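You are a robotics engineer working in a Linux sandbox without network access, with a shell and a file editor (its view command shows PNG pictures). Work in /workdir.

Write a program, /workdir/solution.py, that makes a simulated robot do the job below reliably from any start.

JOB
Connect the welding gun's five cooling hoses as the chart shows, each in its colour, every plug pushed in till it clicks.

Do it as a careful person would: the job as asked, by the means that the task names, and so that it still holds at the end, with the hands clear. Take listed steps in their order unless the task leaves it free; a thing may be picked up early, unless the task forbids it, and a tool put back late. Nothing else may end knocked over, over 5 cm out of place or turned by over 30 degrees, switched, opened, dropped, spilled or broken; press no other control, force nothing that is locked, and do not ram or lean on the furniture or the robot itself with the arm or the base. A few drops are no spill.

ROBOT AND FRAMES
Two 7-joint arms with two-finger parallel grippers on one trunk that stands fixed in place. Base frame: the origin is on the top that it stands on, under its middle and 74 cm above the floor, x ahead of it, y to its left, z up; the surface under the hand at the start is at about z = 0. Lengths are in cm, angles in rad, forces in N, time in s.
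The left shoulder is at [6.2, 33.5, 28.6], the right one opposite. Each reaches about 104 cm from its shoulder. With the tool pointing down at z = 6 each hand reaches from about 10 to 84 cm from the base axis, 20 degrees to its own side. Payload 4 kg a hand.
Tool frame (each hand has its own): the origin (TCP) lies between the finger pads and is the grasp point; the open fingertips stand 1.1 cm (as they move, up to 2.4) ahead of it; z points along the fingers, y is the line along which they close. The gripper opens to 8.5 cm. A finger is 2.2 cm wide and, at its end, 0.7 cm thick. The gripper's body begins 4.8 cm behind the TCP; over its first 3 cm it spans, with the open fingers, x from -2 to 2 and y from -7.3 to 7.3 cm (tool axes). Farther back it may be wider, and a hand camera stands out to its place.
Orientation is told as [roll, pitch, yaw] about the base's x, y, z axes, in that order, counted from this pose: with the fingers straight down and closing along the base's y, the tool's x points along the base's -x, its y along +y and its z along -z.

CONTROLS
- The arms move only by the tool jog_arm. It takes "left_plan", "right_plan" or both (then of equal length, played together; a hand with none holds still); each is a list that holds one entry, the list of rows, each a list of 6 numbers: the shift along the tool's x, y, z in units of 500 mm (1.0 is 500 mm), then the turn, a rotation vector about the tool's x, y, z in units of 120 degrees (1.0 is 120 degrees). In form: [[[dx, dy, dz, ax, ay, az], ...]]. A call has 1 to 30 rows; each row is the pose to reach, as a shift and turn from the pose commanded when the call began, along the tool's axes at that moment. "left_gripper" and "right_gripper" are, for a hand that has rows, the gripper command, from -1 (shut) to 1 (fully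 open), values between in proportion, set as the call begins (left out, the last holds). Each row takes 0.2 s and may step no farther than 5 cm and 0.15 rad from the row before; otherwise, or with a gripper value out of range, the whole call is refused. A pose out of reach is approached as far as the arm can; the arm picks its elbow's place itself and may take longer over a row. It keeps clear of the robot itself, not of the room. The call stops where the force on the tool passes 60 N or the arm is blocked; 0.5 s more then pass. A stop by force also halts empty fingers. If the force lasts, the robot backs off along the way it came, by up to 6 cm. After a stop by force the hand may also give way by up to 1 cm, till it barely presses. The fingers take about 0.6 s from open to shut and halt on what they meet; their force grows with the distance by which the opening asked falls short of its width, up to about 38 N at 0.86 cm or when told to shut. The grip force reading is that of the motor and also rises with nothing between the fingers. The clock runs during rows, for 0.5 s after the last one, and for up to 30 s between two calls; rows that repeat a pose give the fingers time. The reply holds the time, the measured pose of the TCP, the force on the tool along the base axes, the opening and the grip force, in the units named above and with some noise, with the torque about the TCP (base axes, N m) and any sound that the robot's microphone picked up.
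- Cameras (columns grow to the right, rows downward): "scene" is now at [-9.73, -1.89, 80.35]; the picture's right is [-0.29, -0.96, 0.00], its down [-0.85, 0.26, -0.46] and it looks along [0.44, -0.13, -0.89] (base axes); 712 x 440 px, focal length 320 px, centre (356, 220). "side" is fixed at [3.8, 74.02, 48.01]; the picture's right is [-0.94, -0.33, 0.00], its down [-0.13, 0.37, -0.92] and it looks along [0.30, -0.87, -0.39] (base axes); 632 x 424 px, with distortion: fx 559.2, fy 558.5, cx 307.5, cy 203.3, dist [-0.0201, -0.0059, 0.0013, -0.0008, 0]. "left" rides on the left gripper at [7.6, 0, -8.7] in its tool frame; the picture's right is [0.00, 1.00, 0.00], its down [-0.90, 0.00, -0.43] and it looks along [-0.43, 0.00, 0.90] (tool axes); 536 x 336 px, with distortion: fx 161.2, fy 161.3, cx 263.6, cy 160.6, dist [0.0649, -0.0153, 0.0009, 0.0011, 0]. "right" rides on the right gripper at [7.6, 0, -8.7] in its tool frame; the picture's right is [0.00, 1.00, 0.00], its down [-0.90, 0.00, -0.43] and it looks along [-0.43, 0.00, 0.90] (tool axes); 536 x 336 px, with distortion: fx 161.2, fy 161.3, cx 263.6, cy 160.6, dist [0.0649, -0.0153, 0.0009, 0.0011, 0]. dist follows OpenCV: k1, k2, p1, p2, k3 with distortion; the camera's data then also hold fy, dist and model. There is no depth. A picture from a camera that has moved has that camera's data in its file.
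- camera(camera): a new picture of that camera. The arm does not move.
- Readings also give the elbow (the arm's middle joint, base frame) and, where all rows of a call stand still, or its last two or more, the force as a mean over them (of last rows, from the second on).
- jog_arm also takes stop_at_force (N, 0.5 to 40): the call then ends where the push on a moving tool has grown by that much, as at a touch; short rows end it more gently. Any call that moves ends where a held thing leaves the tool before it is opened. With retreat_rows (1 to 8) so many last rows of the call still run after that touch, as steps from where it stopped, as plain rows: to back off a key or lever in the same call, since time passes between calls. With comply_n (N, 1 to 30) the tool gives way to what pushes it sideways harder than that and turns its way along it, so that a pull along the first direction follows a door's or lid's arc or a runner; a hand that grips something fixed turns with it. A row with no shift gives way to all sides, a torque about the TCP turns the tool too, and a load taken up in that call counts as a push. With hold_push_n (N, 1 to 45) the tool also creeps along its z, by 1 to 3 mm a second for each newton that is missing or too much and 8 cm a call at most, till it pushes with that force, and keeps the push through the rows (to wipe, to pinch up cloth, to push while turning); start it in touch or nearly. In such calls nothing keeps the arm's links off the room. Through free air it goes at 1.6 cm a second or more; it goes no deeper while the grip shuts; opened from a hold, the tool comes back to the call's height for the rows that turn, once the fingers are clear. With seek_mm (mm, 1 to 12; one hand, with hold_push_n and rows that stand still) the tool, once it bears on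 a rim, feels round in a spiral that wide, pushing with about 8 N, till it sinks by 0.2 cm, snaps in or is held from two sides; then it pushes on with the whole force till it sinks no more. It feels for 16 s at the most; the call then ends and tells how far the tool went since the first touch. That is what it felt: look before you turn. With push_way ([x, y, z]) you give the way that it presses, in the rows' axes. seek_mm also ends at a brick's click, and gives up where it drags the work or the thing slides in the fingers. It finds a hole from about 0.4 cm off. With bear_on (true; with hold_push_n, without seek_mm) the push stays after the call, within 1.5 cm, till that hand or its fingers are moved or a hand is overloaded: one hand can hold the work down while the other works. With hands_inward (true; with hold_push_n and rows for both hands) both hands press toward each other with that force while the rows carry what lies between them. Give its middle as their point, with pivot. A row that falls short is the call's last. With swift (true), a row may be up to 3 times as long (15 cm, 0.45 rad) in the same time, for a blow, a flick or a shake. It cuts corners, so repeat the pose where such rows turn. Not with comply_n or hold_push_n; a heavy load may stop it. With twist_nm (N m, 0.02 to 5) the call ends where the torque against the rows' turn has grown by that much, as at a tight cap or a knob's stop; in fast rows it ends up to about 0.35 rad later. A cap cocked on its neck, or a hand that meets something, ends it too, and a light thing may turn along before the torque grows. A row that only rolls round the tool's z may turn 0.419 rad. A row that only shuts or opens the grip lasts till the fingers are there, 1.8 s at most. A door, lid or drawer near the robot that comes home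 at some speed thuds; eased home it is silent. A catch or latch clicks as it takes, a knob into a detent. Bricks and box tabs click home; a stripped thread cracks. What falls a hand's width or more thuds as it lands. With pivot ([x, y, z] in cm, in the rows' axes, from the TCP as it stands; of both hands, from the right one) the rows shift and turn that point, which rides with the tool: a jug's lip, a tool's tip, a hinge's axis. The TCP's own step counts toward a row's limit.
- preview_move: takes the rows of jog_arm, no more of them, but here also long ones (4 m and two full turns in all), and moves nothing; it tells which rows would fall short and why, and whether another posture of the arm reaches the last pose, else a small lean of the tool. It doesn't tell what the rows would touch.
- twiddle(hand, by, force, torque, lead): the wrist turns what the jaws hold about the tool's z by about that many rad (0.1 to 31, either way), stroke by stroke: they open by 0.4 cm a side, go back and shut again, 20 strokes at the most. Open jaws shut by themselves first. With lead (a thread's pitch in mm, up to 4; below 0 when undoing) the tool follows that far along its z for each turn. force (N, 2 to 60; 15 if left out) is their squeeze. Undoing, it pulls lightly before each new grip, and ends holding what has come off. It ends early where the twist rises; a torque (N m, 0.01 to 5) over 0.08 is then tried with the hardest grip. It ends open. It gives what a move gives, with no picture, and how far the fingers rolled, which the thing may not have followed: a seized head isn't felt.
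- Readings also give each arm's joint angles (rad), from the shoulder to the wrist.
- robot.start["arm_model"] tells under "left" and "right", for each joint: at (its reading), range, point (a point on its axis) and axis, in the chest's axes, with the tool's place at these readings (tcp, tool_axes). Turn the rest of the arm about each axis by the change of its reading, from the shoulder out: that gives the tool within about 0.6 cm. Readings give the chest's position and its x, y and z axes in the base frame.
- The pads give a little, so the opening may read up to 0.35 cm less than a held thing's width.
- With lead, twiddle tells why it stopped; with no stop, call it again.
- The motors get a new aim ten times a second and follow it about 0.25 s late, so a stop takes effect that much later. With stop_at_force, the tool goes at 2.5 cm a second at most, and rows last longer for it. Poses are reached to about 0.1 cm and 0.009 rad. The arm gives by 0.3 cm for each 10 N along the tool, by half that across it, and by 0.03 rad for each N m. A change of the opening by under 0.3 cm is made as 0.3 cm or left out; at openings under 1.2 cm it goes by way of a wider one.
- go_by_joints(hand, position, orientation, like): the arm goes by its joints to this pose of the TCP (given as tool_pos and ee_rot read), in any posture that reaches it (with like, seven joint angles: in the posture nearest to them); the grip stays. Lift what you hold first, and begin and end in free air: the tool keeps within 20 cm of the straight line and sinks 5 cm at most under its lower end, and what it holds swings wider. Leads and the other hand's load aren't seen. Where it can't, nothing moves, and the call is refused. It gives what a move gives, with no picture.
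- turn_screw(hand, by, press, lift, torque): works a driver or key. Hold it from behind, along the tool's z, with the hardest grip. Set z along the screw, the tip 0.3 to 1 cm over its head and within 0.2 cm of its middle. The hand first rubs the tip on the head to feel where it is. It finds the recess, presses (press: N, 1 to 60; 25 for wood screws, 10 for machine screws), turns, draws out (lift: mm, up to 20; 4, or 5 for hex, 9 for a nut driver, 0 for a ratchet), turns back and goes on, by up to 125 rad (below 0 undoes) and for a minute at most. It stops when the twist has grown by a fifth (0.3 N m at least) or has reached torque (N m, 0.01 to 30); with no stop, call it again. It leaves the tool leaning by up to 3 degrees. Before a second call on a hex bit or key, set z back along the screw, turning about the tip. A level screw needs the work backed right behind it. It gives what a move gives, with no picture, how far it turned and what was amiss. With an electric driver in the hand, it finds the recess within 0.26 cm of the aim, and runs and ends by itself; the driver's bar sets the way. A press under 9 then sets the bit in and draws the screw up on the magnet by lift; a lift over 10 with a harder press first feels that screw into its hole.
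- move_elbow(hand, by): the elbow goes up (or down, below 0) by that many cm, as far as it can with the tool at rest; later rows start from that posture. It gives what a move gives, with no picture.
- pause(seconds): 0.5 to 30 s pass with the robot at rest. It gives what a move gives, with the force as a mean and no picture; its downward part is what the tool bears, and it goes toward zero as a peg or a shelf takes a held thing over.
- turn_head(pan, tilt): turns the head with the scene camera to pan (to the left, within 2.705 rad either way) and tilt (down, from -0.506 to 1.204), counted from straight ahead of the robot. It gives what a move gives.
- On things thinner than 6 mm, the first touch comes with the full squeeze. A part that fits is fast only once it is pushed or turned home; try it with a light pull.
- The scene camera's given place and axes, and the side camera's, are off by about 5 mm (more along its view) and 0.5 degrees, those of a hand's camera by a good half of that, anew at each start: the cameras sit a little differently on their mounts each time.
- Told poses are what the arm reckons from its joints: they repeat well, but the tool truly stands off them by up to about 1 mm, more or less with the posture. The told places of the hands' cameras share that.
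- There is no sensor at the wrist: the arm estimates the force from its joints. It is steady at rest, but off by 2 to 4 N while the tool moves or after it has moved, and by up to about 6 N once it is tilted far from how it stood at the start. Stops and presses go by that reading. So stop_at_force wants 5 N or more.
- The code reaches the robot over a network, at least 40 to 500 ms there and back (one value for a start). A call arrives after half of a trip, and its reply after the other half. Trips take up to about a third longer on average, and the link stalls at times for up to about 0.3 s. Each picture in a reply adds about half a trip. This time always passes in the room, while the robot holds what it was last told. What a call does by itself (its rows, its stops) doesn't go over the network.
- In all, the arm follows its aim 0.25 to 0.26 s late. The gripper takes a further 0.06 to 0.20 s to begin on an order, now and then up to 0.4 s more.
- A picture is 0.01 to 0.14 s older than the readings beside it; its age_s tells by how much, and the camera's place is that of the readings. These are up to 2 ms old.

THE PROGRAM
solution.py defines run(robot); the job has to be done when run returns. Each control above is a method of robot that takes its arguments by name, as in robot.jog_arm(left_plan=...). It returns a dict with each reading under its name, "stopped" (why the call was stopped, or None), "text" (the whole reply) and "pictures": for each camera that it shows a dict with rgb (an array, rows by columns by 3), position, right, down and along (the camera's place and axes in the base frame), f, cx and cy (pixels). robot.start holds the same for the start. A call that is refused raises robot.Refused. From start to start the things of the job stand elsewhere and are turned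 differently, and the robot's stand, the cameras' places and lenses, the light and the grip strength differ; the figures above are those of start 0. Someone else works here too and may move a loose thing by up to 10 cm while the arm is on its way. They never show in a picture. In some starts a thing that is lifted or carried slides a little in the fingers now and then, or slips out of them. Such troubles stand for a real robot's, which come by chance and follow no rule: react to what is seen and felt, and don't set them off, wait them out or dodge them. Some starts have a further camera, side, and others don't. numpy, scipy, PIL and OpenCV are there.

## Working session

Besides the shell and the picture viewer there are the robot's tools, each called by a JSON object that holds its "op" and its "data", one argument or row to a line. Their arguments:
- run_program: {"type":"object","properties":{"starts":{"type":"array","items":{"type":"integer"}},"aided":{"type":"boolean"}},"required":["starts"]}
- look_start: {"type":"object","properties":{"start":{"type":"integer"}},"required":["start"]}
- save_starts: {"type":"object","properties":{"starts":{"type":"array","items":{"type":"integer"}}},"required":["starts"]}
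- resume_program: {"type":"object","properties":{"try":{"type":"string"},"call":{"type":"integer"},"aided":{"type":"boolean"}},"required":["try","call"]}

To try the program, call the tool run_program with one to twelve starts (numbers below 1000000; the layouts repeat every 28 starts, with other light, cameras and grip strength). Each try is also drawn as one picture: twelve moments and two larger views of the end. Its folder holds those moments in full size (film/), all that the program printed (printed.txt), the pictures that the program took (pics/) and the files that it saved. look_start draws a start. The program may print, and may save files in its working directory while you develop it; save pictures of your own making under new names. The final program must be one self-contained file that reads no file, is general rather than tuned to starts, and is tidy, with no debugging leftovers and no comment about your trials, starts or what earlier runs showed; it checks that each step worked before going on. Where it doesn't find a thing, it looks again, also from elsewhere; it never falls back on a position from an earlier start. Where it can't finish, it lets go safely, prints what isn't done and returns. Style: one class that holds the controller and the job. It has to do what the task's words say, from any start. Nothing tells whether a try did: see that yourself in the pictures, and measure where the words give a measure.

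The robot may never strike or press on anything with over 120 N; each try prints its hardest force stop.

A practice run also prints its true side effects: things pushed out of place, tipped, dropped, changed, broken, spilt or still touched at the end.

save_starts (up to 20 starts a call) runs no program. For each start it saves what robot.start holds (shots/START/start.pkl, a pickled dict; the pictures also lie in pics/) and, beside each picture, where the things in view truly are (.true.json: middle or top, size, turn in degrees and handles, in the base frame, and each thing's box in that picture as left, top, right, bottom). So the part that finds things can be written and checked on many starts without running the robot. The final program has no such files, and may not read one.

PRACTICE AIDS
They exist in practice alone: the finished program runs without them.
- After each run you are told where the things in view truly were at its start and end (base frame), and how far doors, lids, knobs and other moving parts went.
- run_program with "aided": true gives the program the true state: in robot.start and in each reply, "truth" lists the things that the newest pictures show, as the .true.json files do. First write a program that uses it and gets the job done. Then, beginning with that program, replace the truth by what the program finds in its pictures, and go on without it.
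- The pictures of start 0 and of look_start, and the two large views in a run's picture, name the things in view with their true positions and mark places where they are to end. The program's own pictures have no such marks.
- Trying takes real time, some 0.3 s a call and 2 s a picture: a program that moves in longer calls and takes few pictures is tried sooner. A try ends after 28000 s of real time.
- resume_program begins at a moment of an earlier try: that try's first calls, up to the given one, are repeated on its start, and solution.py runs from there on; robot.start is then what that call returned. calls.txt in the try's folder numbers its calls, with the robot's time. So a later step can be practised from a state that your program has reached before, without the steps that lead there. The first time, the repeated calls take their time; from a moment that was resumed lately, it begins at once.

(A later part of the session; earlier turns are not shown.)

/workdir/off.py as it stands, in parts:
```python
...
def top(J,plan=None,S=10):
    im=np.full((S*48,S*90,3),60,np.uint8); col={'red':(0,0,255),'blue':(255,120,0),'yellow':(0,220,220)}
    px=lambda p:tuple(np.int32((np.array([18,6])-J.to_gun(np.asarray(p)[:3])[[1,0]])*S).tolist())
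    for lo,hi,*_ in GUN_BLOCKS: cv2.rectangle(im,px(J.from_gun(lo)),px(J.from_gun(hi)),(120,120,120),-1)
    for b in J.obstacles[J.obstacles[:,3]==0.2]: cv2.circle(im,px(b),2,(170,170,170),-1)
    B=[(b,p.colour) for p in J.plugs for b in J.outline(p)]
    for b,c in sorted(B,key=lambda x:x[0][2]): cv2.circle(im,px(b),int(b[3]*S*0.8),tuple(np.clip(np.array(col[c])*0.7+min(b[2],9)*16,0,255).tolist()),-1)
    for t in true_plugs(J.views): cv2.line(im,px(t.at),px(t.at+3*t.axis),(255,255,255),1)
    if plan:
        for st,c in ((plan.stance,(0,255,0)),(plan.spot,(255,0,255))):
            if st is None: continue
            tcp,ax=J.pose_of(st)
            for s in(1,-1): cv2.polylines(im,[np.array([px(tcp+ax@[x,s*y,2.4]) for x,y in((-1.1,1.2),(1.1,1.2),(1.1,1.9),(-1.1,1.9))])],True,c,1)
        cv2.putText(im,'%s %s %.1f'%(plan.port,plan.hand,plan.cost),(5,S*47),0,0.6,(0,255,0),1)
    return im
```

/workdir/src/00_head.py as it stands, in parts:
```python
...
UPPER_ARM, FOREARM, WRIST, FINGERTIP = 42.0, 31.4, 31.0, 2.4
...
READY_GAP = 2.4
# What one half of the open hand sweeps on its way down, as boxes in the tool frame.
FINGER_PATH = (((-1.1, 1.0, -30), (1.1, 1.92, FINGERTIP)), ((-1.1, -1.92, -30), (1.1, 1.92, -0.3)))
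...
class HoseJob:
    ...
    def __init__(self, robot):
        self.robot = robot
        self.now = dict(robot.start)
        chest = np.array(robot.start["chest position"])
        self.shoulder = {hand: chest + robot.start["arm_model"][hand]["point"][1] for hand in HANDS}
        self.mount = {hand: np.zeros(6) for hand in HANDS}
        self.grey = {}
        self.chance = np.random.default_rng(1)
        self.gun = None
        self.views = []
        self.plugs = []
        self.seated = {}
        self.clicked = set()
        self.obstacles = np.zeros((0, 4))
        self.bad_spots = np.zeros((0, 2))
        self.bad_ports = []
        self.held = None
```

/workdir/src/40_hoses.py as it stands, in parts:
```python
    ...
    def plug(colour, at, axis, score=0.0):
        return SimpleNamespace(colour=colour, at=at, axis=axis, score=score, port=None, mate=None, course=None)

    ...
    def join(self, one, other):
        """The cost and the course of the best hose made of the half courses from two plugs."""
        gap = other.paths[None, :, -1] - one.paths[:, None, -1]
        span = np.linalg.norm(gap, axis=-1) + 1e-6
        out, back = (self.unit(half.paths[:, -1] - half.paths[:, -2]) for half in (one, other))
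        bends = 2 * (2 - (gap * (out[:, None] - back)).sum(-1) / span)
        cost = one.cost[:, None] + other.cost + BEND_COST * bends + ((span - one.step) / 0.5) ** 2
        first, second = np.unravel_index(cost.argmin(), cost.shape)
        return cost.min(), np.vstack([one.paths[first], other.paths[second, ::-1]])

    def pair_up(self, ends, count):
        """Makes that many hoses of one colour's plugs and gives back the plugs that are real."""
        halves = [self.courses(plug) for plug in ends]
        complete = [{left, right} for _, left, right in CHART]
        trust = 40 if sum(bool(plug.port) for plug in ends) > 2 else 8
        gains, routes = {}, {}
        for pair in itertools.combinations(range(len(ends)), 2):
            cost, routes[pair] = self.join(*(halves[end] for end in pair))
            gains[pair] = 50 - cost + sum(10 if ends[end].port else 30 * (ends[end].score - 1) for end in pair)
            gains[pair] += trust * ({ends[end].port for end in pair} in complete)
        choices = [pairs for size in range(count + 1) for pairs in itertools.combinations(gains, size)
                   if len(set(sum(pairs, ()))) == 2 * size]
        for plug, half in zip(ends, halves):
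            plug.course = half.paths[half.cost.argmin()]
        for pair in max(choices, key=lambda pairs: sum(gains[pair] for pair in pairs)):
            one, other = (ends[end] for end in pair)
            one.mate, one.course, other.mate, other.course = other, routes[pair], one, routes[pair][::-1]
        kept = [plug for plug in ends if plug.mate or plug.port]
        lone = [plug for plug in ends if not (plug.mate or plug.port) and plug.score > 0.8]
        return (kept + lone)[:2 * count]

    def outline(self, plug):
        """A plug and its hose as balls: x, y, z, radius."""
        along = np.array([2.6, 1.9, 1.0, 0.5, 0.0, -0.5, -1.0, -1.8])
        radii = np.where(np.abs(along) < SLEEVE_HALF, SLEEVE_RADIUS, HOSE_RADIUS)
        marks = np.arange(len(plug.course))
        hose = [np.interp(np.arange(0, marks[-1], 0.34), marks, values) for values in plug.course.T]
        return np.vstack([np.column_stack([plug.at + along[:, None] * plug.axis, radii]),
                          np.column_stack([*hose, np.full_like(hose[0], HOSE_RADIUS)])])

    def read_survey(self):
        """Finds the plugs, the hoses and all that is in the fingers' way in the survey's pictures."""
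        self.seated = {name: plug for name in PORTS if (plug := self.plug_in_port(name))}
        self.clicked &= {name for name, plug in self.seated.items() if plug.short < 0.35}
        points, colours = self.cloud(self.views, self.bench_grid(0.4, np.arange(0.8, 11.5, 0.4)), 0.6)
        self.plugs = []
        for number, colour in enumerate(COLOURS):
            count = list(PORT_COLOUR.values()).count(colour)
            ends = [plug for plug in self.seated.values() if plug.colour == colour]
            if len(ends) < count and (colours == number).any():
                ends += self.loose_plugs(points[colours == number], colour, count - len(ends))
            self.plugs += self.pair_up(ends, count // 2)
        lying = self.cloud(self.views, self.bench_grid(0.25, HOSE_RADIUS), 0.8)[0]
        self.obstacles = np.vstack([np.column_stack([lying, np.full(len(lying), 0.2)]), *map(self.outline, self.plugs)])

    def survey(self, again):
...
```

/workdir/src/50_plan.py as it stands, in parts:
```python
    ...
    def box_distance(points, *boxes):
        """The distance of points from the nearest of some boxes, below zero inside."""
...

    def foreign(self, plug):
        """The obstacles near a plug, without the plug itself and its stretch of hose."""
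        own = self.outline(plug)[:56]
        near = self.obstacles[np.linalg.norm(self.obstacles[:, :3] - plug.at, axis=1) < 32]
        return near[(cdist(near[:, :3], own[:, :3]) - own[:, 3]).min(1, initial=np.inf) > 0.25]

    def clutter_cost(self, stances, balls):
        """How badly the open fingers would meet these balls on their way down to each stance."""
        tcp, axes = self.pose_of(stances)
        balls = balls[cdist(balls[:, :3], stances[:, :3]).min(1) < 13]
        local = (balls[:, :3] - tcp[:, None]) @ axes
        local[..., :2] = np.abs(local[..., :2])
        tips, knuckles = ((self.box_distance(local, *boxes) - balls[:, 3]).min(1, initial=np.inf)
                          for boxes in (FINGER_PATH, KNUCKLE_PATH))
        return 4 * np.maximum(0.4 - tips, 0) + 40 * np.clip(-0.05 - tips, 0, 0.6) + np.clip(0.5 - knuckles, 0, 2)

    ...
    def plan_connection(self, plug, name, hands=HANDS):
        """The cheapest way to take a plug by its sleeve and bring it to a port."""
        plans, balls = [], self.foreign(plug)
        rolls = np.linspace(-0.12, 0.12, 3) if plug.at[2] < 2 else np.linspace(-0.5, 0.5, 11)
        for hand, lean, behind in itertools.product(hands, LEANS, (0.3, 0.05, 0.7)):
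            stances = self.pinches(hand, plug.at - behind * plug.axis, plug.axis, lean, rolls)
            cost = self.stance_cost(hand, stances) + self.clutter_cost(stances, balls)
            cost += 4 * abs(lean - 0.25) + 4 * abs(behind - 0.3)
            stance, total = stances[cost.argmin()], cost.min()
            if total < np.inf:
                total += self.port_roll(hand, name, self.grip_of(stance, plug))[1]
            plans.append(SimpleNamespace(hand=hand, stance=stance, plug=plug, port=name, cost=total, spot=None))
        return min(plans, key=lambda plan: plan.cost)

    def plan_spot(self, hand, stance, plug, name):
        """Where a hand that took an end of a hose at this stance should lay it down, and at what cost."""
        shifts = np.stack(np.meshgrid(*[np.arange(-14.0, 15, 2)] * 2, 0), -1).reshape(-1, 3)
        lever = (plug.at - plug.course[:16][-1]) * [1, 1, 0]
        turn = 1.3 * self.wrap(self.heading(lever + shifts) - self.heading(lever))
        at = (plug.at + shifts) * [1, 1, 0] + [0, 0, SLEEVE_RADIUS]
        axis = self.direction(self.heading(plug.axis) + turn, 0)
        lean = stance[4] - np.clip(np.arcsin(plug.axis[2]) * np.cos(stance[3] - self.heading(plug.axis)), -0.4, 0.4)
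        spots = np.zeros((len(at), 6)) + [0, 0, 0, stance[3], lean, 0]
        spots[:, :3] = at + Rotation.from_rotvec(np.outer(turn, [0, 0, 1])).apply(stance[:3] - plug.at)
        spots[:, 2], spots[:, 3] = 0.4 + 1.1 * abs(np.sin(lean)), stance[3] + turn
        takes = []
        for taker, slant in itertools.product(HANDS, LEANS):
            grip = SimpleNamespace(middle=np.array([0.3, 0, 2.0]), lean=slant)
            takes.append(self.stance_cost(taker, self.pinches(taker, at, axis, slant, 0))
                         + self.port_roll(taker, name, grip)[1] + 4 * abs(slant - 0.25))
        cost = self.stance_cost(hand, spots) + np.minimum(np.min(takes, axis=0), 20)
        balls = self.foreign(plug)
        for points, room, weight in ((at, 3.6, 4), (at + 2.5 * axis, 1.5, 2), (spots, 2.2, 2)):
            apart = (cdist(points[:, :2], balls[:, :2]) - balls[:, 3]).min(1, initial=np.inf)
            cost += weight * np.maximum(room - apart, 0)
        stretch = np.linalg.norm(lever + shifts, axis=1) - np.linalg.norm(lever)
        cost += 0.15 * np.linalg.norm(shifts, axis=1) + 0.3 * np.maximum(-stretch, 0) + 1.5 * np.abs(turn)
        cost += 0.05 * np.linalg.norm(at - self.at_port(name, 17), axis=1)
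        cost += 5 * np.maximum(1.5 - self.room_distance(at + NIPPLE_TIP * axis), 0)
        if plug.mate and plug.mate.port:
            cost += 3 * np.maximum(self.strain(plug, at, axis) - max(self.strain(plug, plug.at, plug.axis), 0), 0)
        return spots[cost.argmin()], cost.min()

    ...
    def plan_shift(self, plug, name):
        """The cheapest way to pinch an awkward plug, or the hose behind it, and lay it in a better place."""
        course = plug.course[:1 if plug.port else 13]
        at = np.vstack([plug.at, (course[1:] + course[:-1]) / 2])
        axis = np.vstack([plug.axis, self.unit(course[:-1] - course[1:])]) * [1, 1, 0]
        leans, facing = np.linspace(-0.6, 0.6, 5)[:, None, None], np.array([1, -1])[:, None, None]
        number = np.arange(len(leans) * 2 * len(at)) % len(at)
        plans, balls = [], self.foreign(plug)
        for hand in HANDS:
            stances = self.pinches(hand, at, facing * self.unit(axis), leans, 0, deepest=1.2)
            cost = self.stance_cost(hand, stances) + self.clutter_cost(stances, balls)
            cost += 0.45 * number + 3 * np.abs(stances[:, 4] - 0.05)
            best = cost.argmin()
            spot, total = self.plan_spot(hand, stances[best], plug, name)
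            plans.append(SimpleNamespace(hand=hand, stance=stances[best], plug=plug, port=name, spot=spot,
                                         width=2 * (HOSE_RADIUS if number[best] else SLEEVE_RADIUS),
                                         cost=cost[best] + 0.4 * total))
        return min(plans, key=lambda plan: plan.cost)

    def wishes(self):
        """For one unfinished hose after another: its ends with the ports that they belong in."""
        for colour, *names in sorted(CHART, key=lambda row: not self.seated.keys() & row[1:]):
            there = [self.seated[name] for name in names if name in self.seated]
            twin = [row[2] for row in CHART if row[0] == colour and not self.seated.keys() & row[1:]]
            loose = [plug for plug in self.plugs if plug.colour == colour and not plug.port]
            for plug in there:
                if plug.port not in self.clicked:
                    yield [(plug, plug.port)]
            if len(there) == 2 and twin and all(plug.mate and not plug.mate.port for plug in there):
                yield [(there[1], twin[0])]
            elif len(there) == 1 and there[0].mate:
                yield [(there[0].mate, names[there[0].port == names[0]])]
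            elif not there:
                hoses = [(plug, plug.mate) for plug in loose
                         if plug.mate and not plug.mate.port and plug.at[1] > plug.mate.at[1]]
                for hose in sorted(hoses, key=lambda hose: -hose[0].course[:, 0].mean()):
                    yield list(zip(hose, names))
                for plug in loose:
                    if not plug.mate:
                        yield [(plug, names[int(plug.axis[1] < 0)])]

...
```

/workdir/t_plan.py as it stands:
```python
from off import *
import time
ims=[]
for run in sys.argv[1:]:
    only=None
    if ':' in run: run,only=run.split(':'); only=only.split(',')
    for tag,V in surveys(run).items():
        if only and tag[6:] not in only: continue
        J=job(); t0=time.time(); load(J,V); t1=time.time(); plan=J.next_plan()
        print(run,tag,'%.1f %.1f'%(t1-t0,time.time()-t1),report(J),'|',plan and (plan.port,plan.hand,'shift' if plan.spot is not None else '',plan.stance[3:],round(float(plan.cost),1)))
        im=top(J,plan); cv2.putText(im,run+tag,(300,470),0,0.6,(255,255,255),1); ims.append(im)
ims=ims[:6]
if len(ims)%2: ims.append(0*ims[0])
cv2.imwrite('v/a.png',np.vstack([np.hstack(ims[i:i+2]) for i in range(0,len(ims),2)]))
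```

View /workdir/v/a.png

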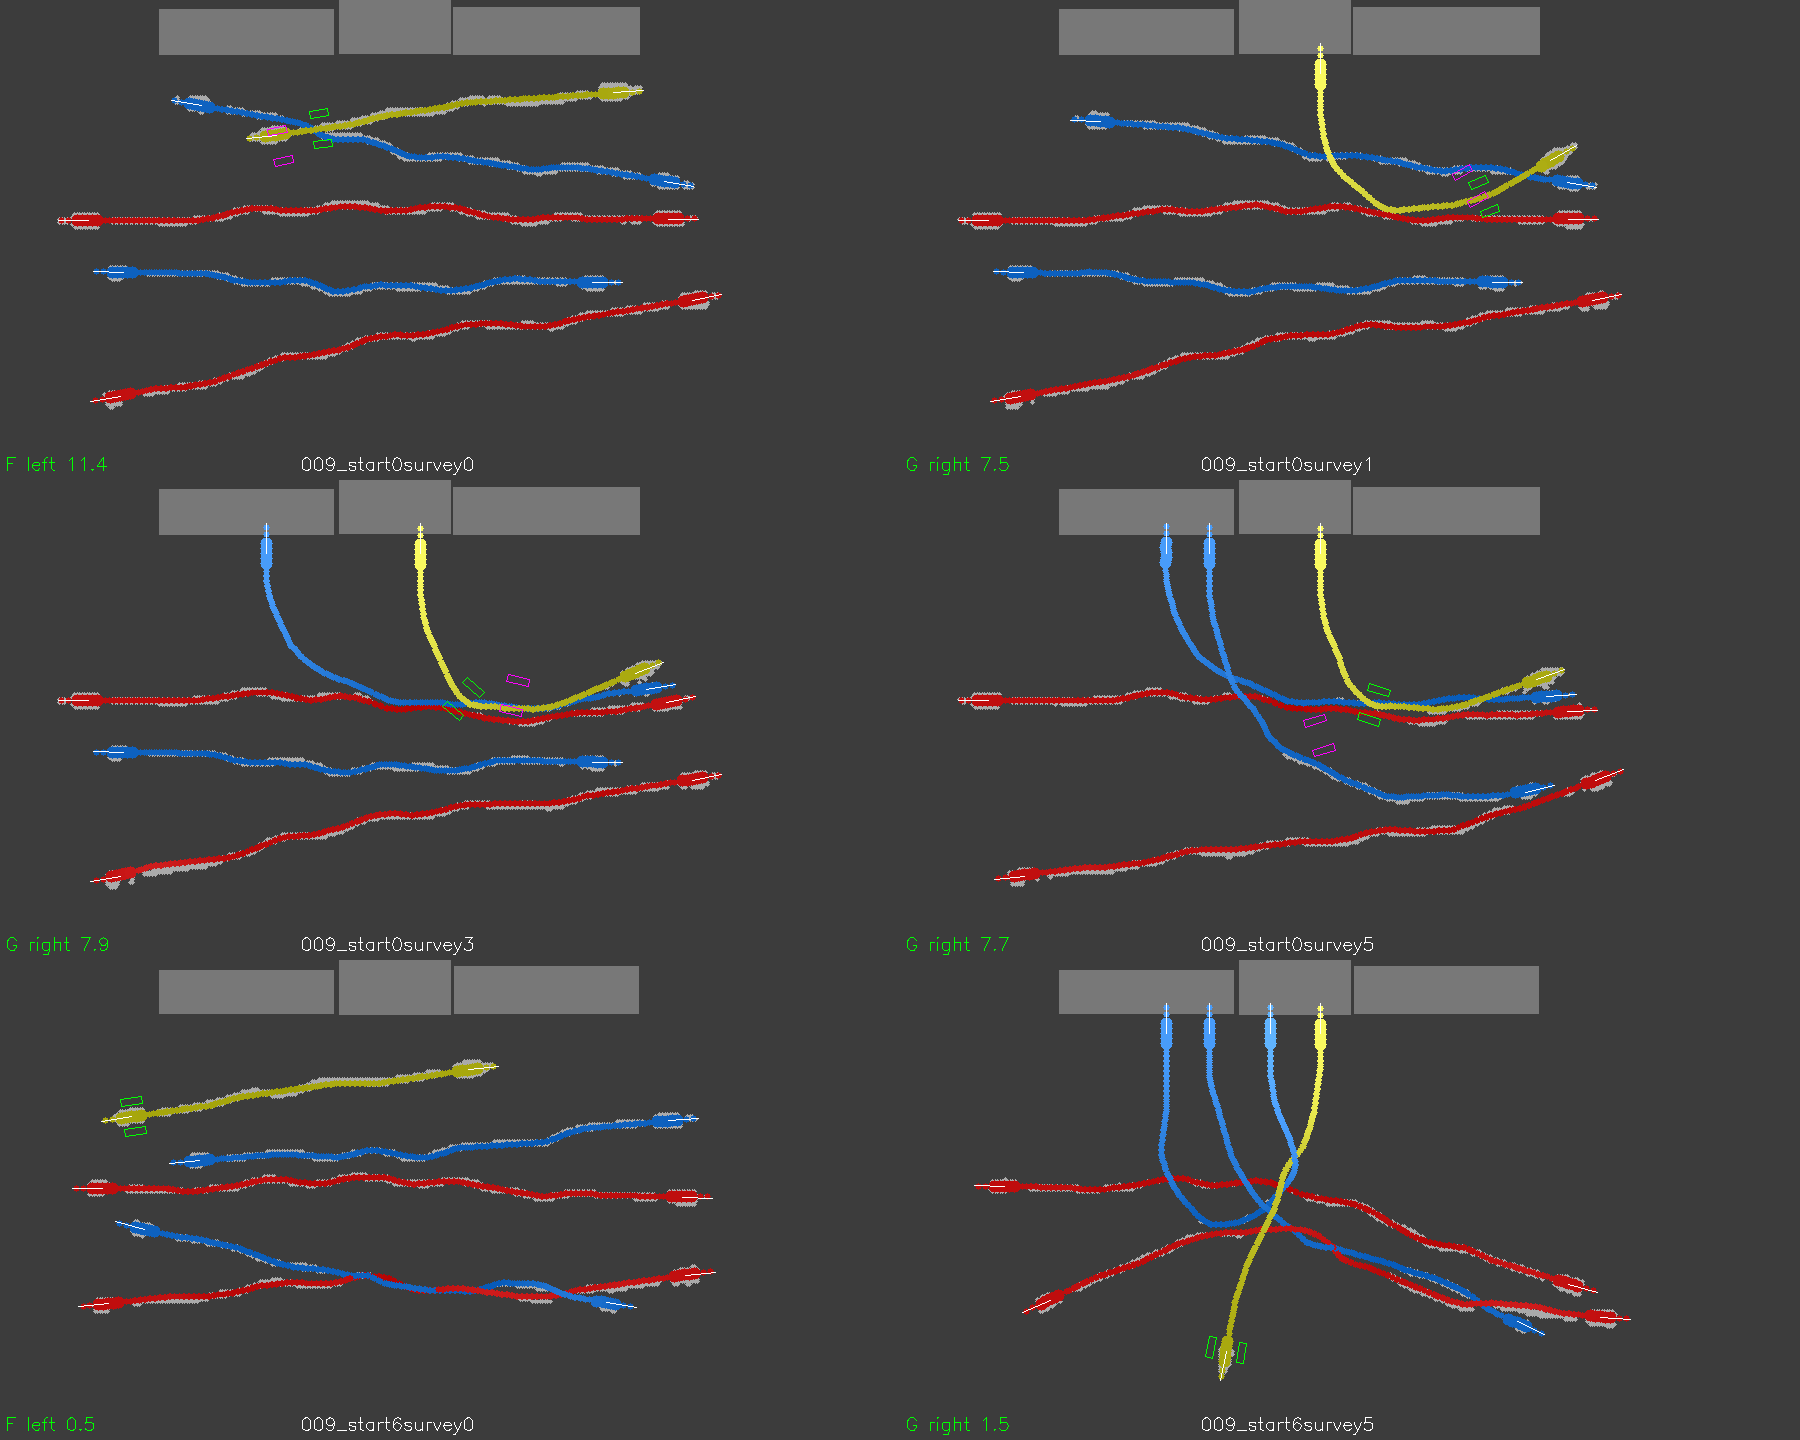

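```bash
cd /workdir; cat > rep.py <<'E'
def rep(p,a,b):
    p='src/'+p; s=open(p).read(); assert s.count(a)==1,(p,a,s.count(a)); open(p,'w').write(s.replace(a,b))
def between(p,a,b,new):
    p='src/'+p; s=open(p).read(); i=s.index(a); j=s.index(b,i) if b else len(s); open(p,'w').write(s[:i]+new+s[j:])
E
python - <<'E'
from rep import *
rep('40_hoses.py','''        self.obstacles = np.vstack([np.column_stack([lying, np.full(len(lying), 0.2)]), *map(self.outline, self.plugs)])
''','''        for balls in map(self.outline, self.plugs):
            lying = lying[(cdist(lying[:, :2], balls[:, :2]) - balls[:, 3]).min(1) > 0.35]
        self.untraced = np.column_stack([lying, np.full(len(lying), 0.2)])
''')
rep('00_head.py','self.obstacles = np.zeros((0, 4))','self.untraced = np.zeros((0, 4))')
between('50_plan.py','    def foreign(','    def clutter_cost','''    def foreign(self, plug):
        """All hoses and plugs as balls, except for this plug and its half of the hose."""
        balls = [self.untraced]
        for other in self.plugs:
            if other is not plug:
                balls.append(self.outline(other))
        return np.vstack(balls)

''')
rep('40_hoses.py','''        """A plug and its hose as balls: x, y, z, radius."""''','''        """A plug and its half of the hose as balls: x, y, z, radius."""''')
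rep('40_hoses.py','''        for plug, half in zip(ends, halves):
            plug.course = half.paths[half.cost.argmin()]
''','''        for plug, half in zip(ends, halves):
            plug.course = half.paths[half.cost.argmin()]
''')
rep('40_hoses.py','''one.mate, one.course, other.mate, other.course = other, routes[pair], one, routes[pair][::-1]''','''one.mate, other.mate = other, one
            one.course, other.course = routes[pair]''')
rep('40_hoses.py','''        """The cost and the course of the best hose made of the half courses from two plugs."""''','''        """The cost of the best hose made of the half courses from two plugs, and those two halves."""''')
rep('40_hoses.py','''return cost.min(), np.vstack([one.paths[first], other.paths[second, ::-1]])''','''middle = (one.paths[first, -1] + other.paths[second, -1]) / 2
        return cost.min(), (np.vstack([one.paths[first], middle]), np.vstack([other.paths[second], middle]))''')
rep('50_plan.py','''        local[..., :2] = np.abs(local[..., :2])
        tips, knuckles = ((self.box_distance(local, *boxes) - balls[:, 3]).min(1, initial=np.inf)
                          for boxes in (FINGER_PATH, KNUCKLE_PATH))
''','''        tips, knuckles = ((self.box_distance(local, box) - balls[:, 3]).min(1, initial=np.inf)
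                          for box in (FINGER_PATH, KNUCKLE_PATH))
''')
between('00_head.py','# What one half','LEANS =','''# What the open hand sweeps on its way down, as boxes in the tool frame.
FINGER_PATH, KNUCKLE_PATH = ((-1.1, -1.92, -30), (1.1, 1.92, FINGERTIP)), ((-1.9, -5, -30), (1.9, 5, -2))
''')
rep('50_plan.py','rolls = np.linspace(-0.12, 0.12, 3) if','rolls = np.linspace(-0.24, 0.24, 7) if')
rep('50_plan.py','''cost += 4 * abs(lean - 0.25) + 4 * abs(behind - 0.3)''','''cost += 4 * abs(lean - 0.25) + 4 * abs(behind - 0.3) + 40 * (plug.at[2] < 2) * rolls ** 2''')
rep('50_plan.py','''course = plug.course[:1 if plug.port else 13]''','''course = plug.course[:1 if plug.port else -3]''')
rep('50_plan.py','''lever = (plug.at - plug.course[:16][-1]) * [1, 1, 0]''','''lever = (plug.at - plug.course[-1]) * [1, 1, 0]''')
rep('50_plan.py','''-hose[0].course[:, 0].mean()''','''-hose[0].course[:, 0].mean() - hose[1].course[:, 0].mean()''')
E
sed -i 's/for b in J.obstacles\[J.obstacles\[:,3\]==0.2\]/for b in J.untraced/' off.py
python t_plan.py 009_start0:0,1,3,5 009_start3:1,4; cat src/*.py dev1.py > solution.py
```

```text
009_start0 survey0 5.9 0.1 r0.96 r0.96 r0.95 r0.95 b0.97 b0.96 b0.96 b0.95 y0.94 y0.93 | ('G', 'right', '', array([-1.49,  0.23,  0.24]), 5.9)
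009_start0 survey1 5.9 0.5 r0.96 r0.96 r0.95 r0.94 b0.96 b0.96 b0.95 b0.95 F y0.91 | ('G', 'right', 'shift', array([1.95, 0.6 , 0.  ]), 7.0)
009_start0 survey3 5.8 0.5 r0.97 r0.94 r0.95!0.5[-33.5   5.9   1.2] r0.90 C b0.96 b0.96 b0.84 F y0.91 | ('G', 'right', '', array([-1.16,  0.39, -0.24]), 29.0)
009_start0 survey5 5.8 0.5 r0.97 r0.96 r0.94 r0.91 C D b0.92 b0.87 F y0.91 | ('G', 'right', '', array([-1.22,  0.56, -0.24]), 27.5)
009_start3 survey1 6.4 0.5 r0.96 r0.96 r0.95 r0.94 b0.98 b0.96 b0.95 b0.90 F y0.93 | ('G', 'right', 'shift', array([-1.12,  0.  ,  0.  ]), 3.7)
009_start3 survey4 4.7 0.2 r0.96 r0.95 r0.94 r0.94 C E b0.97 b0.78 F G | ('J', 'left', '', array([-1.68,  0.29,  0.  ]), 3.8)
```

View /workdir/v/a.png

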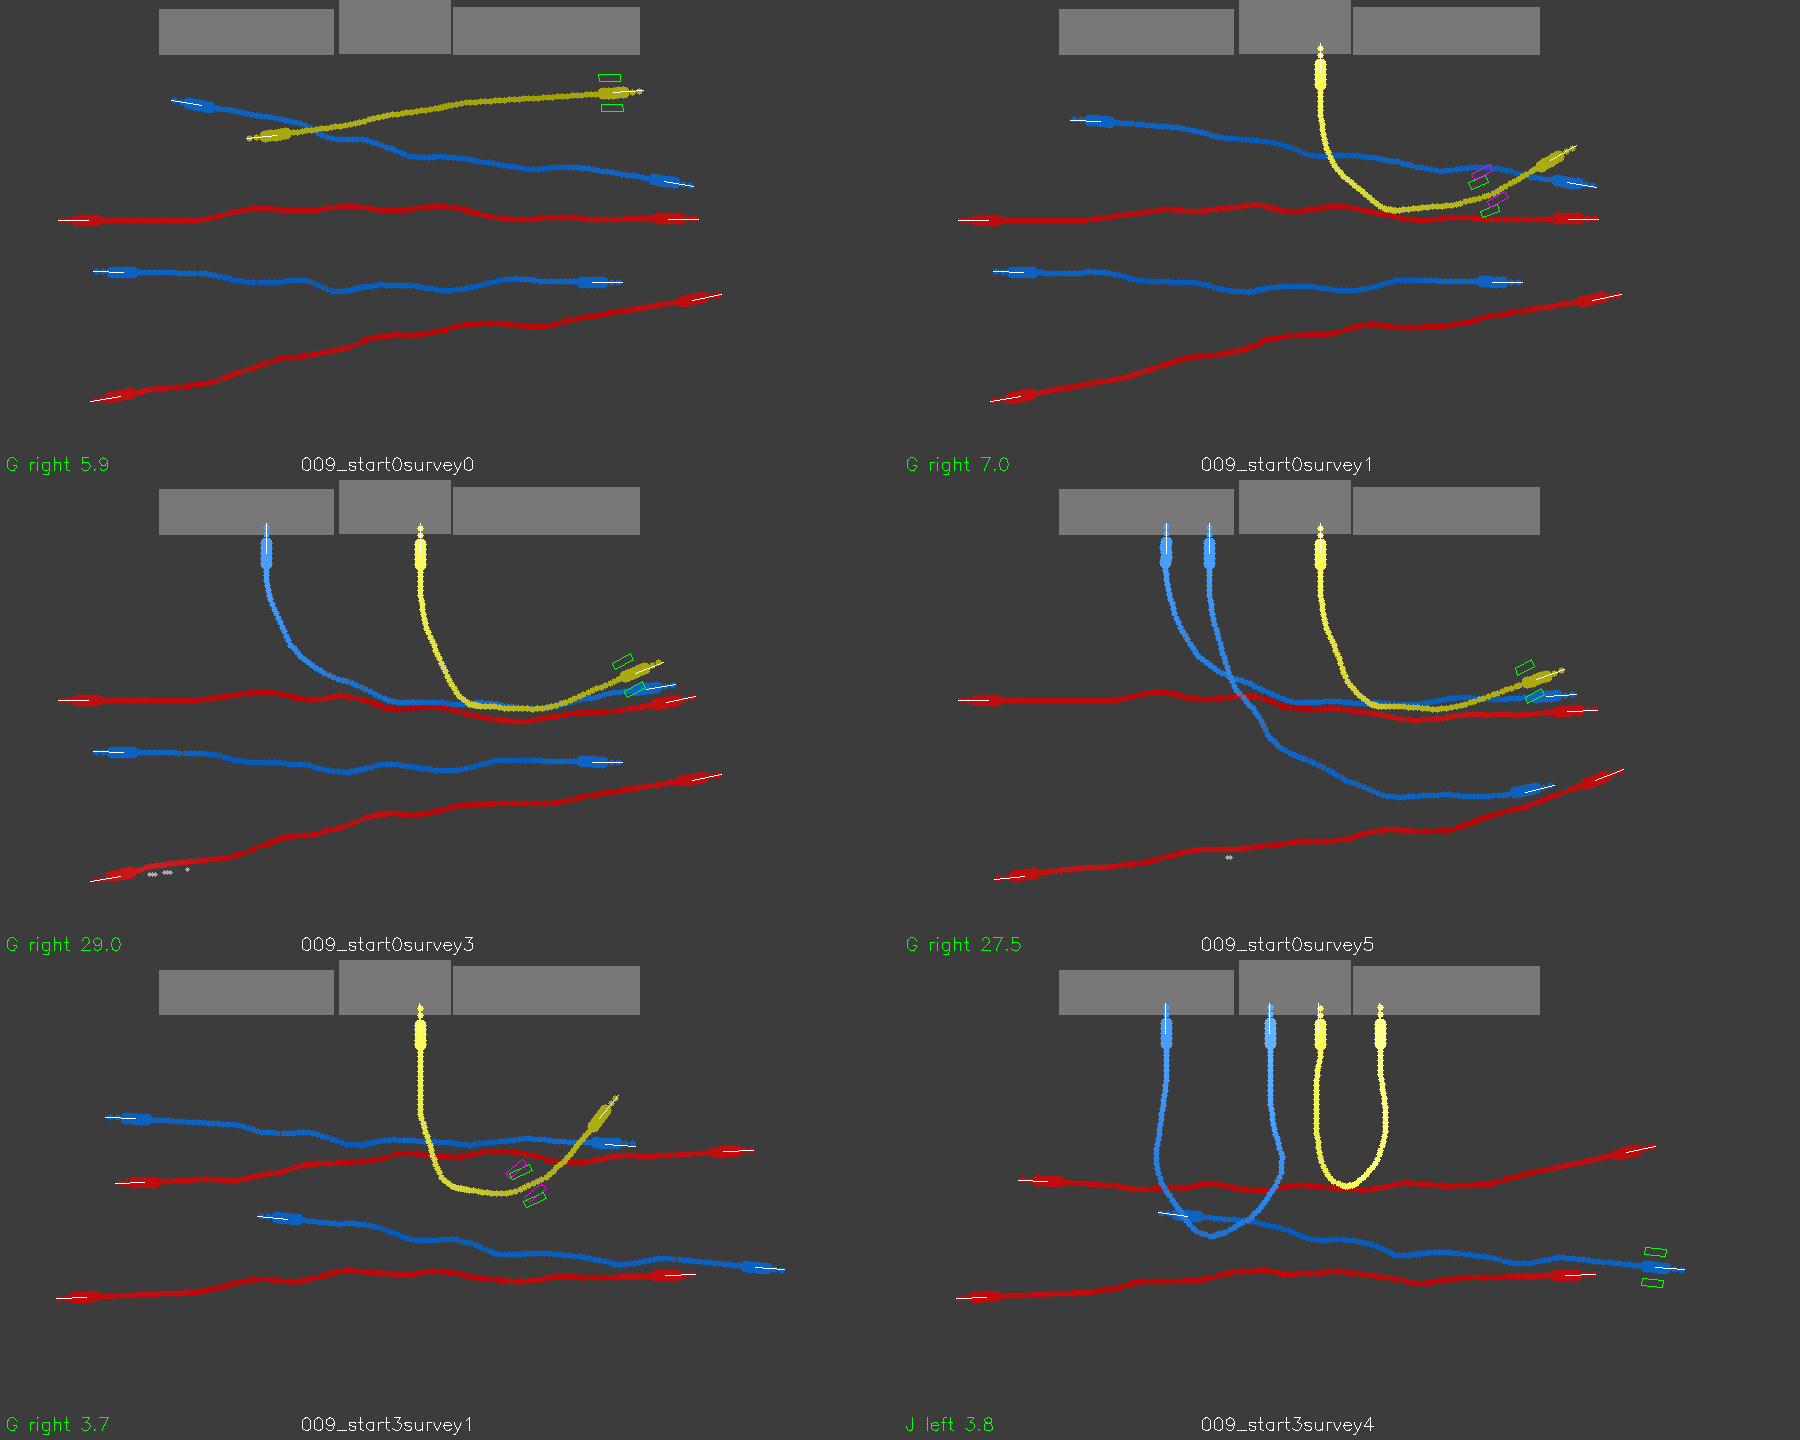

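```bash
cd /workdir; ls; wc -l src/*.py dev1.py; cat src/00_head.py src/10_motion.py
```

```text
ba0.py
base.py
coarse.py
dev1.py
dev2.py
geo.py
gv.py
inhand.py
lv.py
mont.py
off.py
pics
pm.py
rep.py
runs
shots
show.py
solution.py
src
src_v1
start0
t_cloud.py
t_col.py
t_det.py
t_draw.py
t_gun.py
t_plan.py
t_prof.py
t_seat.py
t_tr.py
t_wb.py
top.py
tri.py
v
  102 src/00_head.py
  159 src/10_motion.py
  107 src/20_camera.py
  125 src/30_gun.py
  236 src/40_hoses.py
  224 src/50_plan.py
  216 src/60_act.py
   82 dev1.py
 1251 total
"""Connects the five cooling hoses of the welding gun as its chart shows.

Each round looks the bench over with both hand cameras and then does one thing:
it plugs in one end of a hose, or lays an awkward end where it can be taken well.

Lengths are in cm, angles in rad and forces in N.  A "stance" of a hand is
[x, y, z, yaw, lean, roll]: the place of the fingertips, the heading of what
they hold, how far they point forward along it and how far they roll round it.
"""
import itertools
from types import SimpleNamespace

import cv2
import numpy as np
from scipy.optimize import least_squares
from scipy.spatial.distance import cdist
from scipy.spatial.transform import Rotation
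from scipy.special import expit

# The chart: colour, left port, right port, in an order in which the hoses tangle little.
CHART = (("yellow", "F", "G"), ("blue", "D", "J"), ("red", "B", "K"), ("blue", "C", "E"), ("red", "A", "H"))
PORT_COLOUR = {name: colour for colour, *names in CHART for name in names}
HOSE_LENGTH = {"yellow": 30.0, "blue": 43.0, "red": 54.0}
HOSE_RADIUS = 0.38
BEND_COST = 2.0

# Hues as log ratios of red and of blue to green.  The brass nipples look yellow.
HUES = {"red": (0.8, -0.08), "blue": (-0.38, 0.43), "yellow": (0.19, -0.68)}
COLOURS = tuple(HUES)

# The gun in its own frame: x into it, y to the left, from the table under the mouth of port A.
PORTS = {"A": (0.0, 4.5), "B": (-4.3, 4.5), "C": (-8.6, 4.5), "D": (-12.9, 4.5),
         "E": (-19.0, 6.0), "F": (-24.0, 6.0), "G": (-30.0, 9.2), "H": (-34.3, 9.2),
         "J": (-39.3, 3.6), "K": (-43.6, 3.6)}
LABEL_FROM_PORT = (0.55, 0.0, 2.18)
BRASS, GREEN, COPPER = (0.22, -0.65), (-0.07, -0.22), (0.5, -0.5)
GUN_BLOCKS = (((0.6, -15.3, 1.0), (5.0, 2.1, 8.2), BRASS),
              ((0.6, -27.0, 1.0), (11.6, -15.9, 11.9), GREEN),
              ((0.6, -36.5, 7.7), (5.3, -27.4, 12.7), COPPER),
              ((0.6, -45.9, 1.0), (5.3, -27.4, 7.1), COPPER))
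GUN_FITTINGS = (((0.2, -50.5, 0.0), (13.0, 4.0, 1.0)), ((1.8, -52.0, 2.5), (4.2, -36.0, 12.6)))

# Boxes to keep out of: chart, caddy and wall in the gun's frame; post and arm bases in the base frame.
BENCH = (((12, -44, 0), (30, 0, 45)), ((-50, 16.5, 0), (15, 70, 6.5)), ((-60, -99, 0), (30, -81, 99)))
STAND = (((-8, -5.5, 0), (9, 5.5, 14)), ((-8, -4, 0), (5, 4, 80)),
         ((0, 27.5, 0), (12, 39.5, 36)), ((0, -39.5, 0), (12, -27.5, 36)))

# Where the left and the right camera look from: distance before the gun, side, height, yaw, lean.
SURVEY = (((25, -16, 33, 1.5, 0.1), (16, -58, 33, -1.5, -0.1)),
          ((27, 6, 33, 1.5, 0.0), (28, -38, 33, -1.5, 0.1)),
          ((14, 10, 33, 1.1, -0.1), (17, -26, 33, -1.1, 0.0)),
          ((4, -4, 33, 0.0, -0.15), (6, -44, 33, 0.0, -0.15)))

# A plug's parts along its axis, from the middle of its sleeve: from, to, radius.
SLEEVE_RADIUS, SLEEVE_HALF, NIPPLE_TIP, FERRULE_END = 0.8, 1.4, 3.0, -2.2
PLUG_PARTS = {"nipple": (SLEEVE_HALF, NIPPLE_TIP, 0.39), "sleeve": (-SLEEVE_HALF, SLEEVE_HALF, SLEEVE_RADIUS),
              "ferrule": (FERRULE_END, -SLEEVE_HALF, 0.48), "hose": (-9.0, FERRULE_END, 0.35)}

# Corrections to try when a plug will not enter: sideways, up, lean.
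PROBES = ((0, 0, 0), (0, -0.18, 0), (0, 0.18, 0), (0.18, 0, 0), (-0.18, 0, 0),
          (0, 0, 0.05), (0, 0, -0.05), (0, -0.36, 0), (0, 0.36, 0))

HANDS = ("left", "right")
OTHER = {"left": "right", "right": "left"}
SIDE = {"left": 1, "right": -1}
UPPER_ARM, FOREARM, WRIST, FINGERTIP = 42.0, 31.4, 31.0, 2.4
CAMERA = np.array([7.6, 0.0, -8.7])
FINGERS_DOWN = np.diag([-1.0, 1.0, -1.0])
CAMERA_AHEAD = np.diag([1.0, -1.0, -1.0])
READY_GAP = 2.4
# What the open hand sweeps on its way down, as boxes in the tool frame.
FINGER_PATH, KNUCKLE_PATH = ((-1.1, -1.92, -30), (1.1, 1.92, FINGERTIP)), ((-1.9, -5, -30), (1.9, 5, -2))
LEANS = (0.15, 0.3, 0.45, 0.6)
HOVER, CARRY_HEIGHT, TRAVEL_HEIGHT = 8.0, 12.0, 17.0
ROUNDS = 45


class Trouble(Exception):
    """A step did not work out."""


class HoseJob:
    """The controller and the job."""

    def __init__(self, robot):
        self.robot = robot
        self.now = dict(robot.start)
        chest = np.array(robot.start["chest position"])
        self.shoulder = {hand: chest + robot.start["arm_model"][hand]["point"][1] for hand in HANDS}
        self.mount = {hand: np.zeros(6) for hand in HANDS}
        self.grey = {}
        self.chance = np.random.default_rng(1)
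        self.gun = None
        self.views = []
        self.plugs = []
        self.seated = {}
        self.clicked = set()
        self.untraced = np.zeros((0, 4))
        self.bad_spots = np.zeros((0, 2))
        self.bad_ports = []
        self.held = None

    # ------------------------------------------------------------------ motion

    @staticmethod
    def wrap(angle):
        return (angle + np.pi) % (2 * np.pi) - np.pi

    @staticmethod
    def unit(vectors):
        return vectors / np.linalg.norm(vectors, axis=-1, keepdims=True)

    @staticmethod
    def direction(yaw, pitch):
        flat = np.cos(pitch)
        return np.stack(np.broadcast_arrays(np.cos(yaw) * flat, np.sin(yaw) * flat, np.sin(pitch)), -1)

    @staticmethod
    def heading(vectors):
        return np.arctan2(vectors[..., 1], vectors[..., 0])

    @staticmethod
    def pose_of(stance):
        """The TCP and the tool axes of a stance, or of an array of stances."""
        stance = np.asarray(stance, float)
        turns = stance[..., [3, 5, 4]] * [1, 1, -1]
        axes = Rotation.from_euler("ZXY", turns).as_matrix() @ CAMERA_AHEAD
        return stance[..., :3] - FINGERTIP * axes[..., 2], axes

    def backed(self, stance, distance):
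        """Stances drawn back along the fingers."""
        along = self.pose_of(stance)[1][..., 2]
        return stance - np.concatenate([along * np.expand_dims(distance, -1), 0 * along], -1)

    def pose(self, hand):
        axes = Rotation.from_euler("xyz", self.now[hand + "_ee_rot"]).as_matrix() @ FINGERS_DOWN
        return np.array(self.now[hand + "_tool_pos"]), axes

    def stance(self, hand):
        """The present stance, its yaw counted the way in which the wrist is wound."""
        tcp, axes = self.pose(hand)
        yaw, roll, lean = Rotation.from_matrix(axes @ CAMERA_AHEAD).as_euler("ZXY") * [1, 1, -1]
        joints = self.now[hand + "_joint angles"]
        forearm = tcp - WRIST * axes[:, 2] - self.now[hand + "_elbow"]
        wound = joints[6] + joints[4] * np.cos(joints[5])
        guess = self.heading(forearm) - SIDE[hand] * wound
        return np.r_[tcp + FINGERTIP * axes[:, 2], guess + self.wrap(yaw - guess), lean, roll]

    def gap(self, hand):
        return self.now[hand + "_finger_gap"]

    def force(self, hand):
        return np.array(self.now[hand + "_wrist_force"])

    def jog(self, rows, gaps=None, **options):
        """One call of jog_arm; rows holds each hand's shifts (cm) and turns (rad) in tool axes."""
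        unit = [50.0] * 3 + [np.radians(120)] * 3
        for hand, plan in rows.items():
            options[hand + "_plan"] = [(np.asarray(plan) / unit).tolist()]
        for hand, gap in (gaps or {}).items():
            options[hand + "_gripper"] = float(np.clip(gap / 4.25 - 1, -1, 1))
        self.now = self.robot.jog_arm(**options)
        return self.now

    def rows_to(self, hand, stances):
        tcp, axes = self.pose(hand)
        places, turned = self.pose_of(stances)
        return np.hstack([(places - tcp) @ axes, Rotation.from_matrix(axes.T @ turned).as_rotvec()])

    def spread(self, way, step, turn=0.13):
        """Stances along a way, close enough together for one row each."""
        stances = []
        for start, end in zip(way, way[1:]):
            change = np.asarray(end) - start
            angle = np.linalg.norm(change[3:]) + 0.3 * np.abs(change[4:]).sum()
            shift = np.linalg.norm(change[:3]) + FINGERTIP * np.abs(change[4:]).sum()
            count = int(np.ceil(max(shift / step, angle / turn, 1)))
            stances.extend(start + change * k / count for k in range(1, count + 1))
        return np.array(stances)

    def glide(self, ways, step=4.0, gap=None, **options):
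        """Takes each hand through its stances.  Tells whether all arrived without a stop."""
        paths = {hand: self.spread([self.stance(hand), *way], step) for hand, way in ways.items()}
        count = max(len(path) for path in paths.values())
        gaps = None if gap is None else dict.fromkeys(ways, gap)
        for part in np.array_split(np.arange(count), -(-count // 20)):
            rows = {hand: self.rows_to(hand, path[np.minimum(part, len(path) - 1)])
                    for hand, path in paths.items()}
            if self.jog(rows, gaps, **options)["stopped"]:
                return False
            for hand, path in paths.items():
                tcp, axes = self.pose(hand)
                place, turned = self.pose_of(path[min(part[-1], len(path) - 1)])
                if np.linalg.norm(place - tcp) > 1.5 or np.abs(turned - axes).max() > 0.08:
                    return False
        return True

    def move(self, hand, way, **options):
        if not self.glide({hand: way}, **options):
            raise Trouble(f"the {hand} hand did not get through")

    def set_gap(self, hand, gap):
        self.jog({hand: np.zeros((2, 6))}, {hand: gap})

    def arm_to(self, hand, stances):
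        """From the shoulder to the wrist."""
        tcp, axes = self.pose_of(stances)
        return tcp - WRIST * axes[..., 2] - self.shoulder[hand]

    def reach_margin(self, hand, stances):
        """How far (cm) the wrist stays inside what it reaches without the upper arm tipping backward."""
        arm = self.arm_to(hand, stances)
        distance = np.linalg.norm(arm, axis=-1)
        upright = np.hypot(np.linalg.norm(arm[..., :2], axis=-1), arm[..., 2] - UPPER_ARM) - FOREARM
        wound = np.abs(np.asarray(stances)[..., 3] - self.heading(arm))
        return np.min([distance - 25.5, 72.0 - distance, upright, 15 * (2.7 - wound)], axis=0)

    def eased(self, hand, way):
        """A way in short steps, the hand tilted and turned about its fingertips where it would not reach."""
        stances = self.spread([self.stance(hand), *way], 3.9, 0.128)
        for _ in range(5):
            arm = self.arm_to(hand, stances)
            flat, height, bearing = np.linalg.norm(arm[:, :2], axis=1), arm[:, 2], self.heading(arm)
            near, far = (np.sqrt(np.maximum(limit ** 2 - height ** 2, 0)) for limit in (27.5, 70.0))
            upright = 3 + np.sqrt(np.maximum(FOREARM ** 2 - np.maximum(UPPER_ARM - height, 0) ** 2, 0))
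            wanted = np.clip(flat, np.maximum(near, upright), far)
            tilt = np.clip((wanted - flat) / (WRIST + FINGERTIP), -0.15, 0.15)
            stances[:, 3] = np.clip(stances[:, 3], bearing - 2.7, bearing + 2.7)
            stances[:, 4] -= tilt * np.cos(bearing - stances[:, 3])
            stances[:, 5] -= tilt * np.sin(bearing - stances[:, 3])
        return list(stances)

    def travel(self, goals, gap=None):
        """Takes empty hands to their goals, high over the hoses."""
        ways = {}
        for hand, goal in goals.items():
            way = [np.r_[end[:2], max(end[2], TRAVEL_HEIGHT), end[3:]] for end in (self.stance(hand), goal)]
            ways[hand] = self.eased(hand, way + [goal])
        return self.glide(ways, gap=gap)

    def raise_elbow(self, hand):
        if abs(self.now[hand + "_joint angles"][2]) > 0.5:
            self.now = self.robot.move_elbow(hand=hand, by=20)

    def unwind(self, hand):
        """Brings an arm that has got into a bad posture back into its usual one."""
        tcp, axes = self.pose_of([self.shoulder[hand][0] + 33, self.shoulder[hand][1] * 0.8, 26, 0, 0, 0])
        turns = Rotation.from_matrix(axes @ FINGERS_DOWN).as_euler("xyz")
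        try:
            self.now = self.robot.go_by_joints(hand=hand, position=tcp.tolist(), orientation=turns.tolist(),
                                               like=[0.2, 0.2, 0.0, 1.7, 0.0, 1.3, 0.0])
        except self.robot.Refused as refusal:
            print(refusal)

    def looking_from(self, camera, turns):
        """The stances, turned by this yaw, lean and roll, that bring the hand's camera to these places."""
        stances = np.concatenate([np.zeros_like(turns), turns], -1).astype(float)
        tcp, axes = self.pose_of(stances)
        stances[..., :3] = camera - tcp - axes @ CAMERA
        return stances
```

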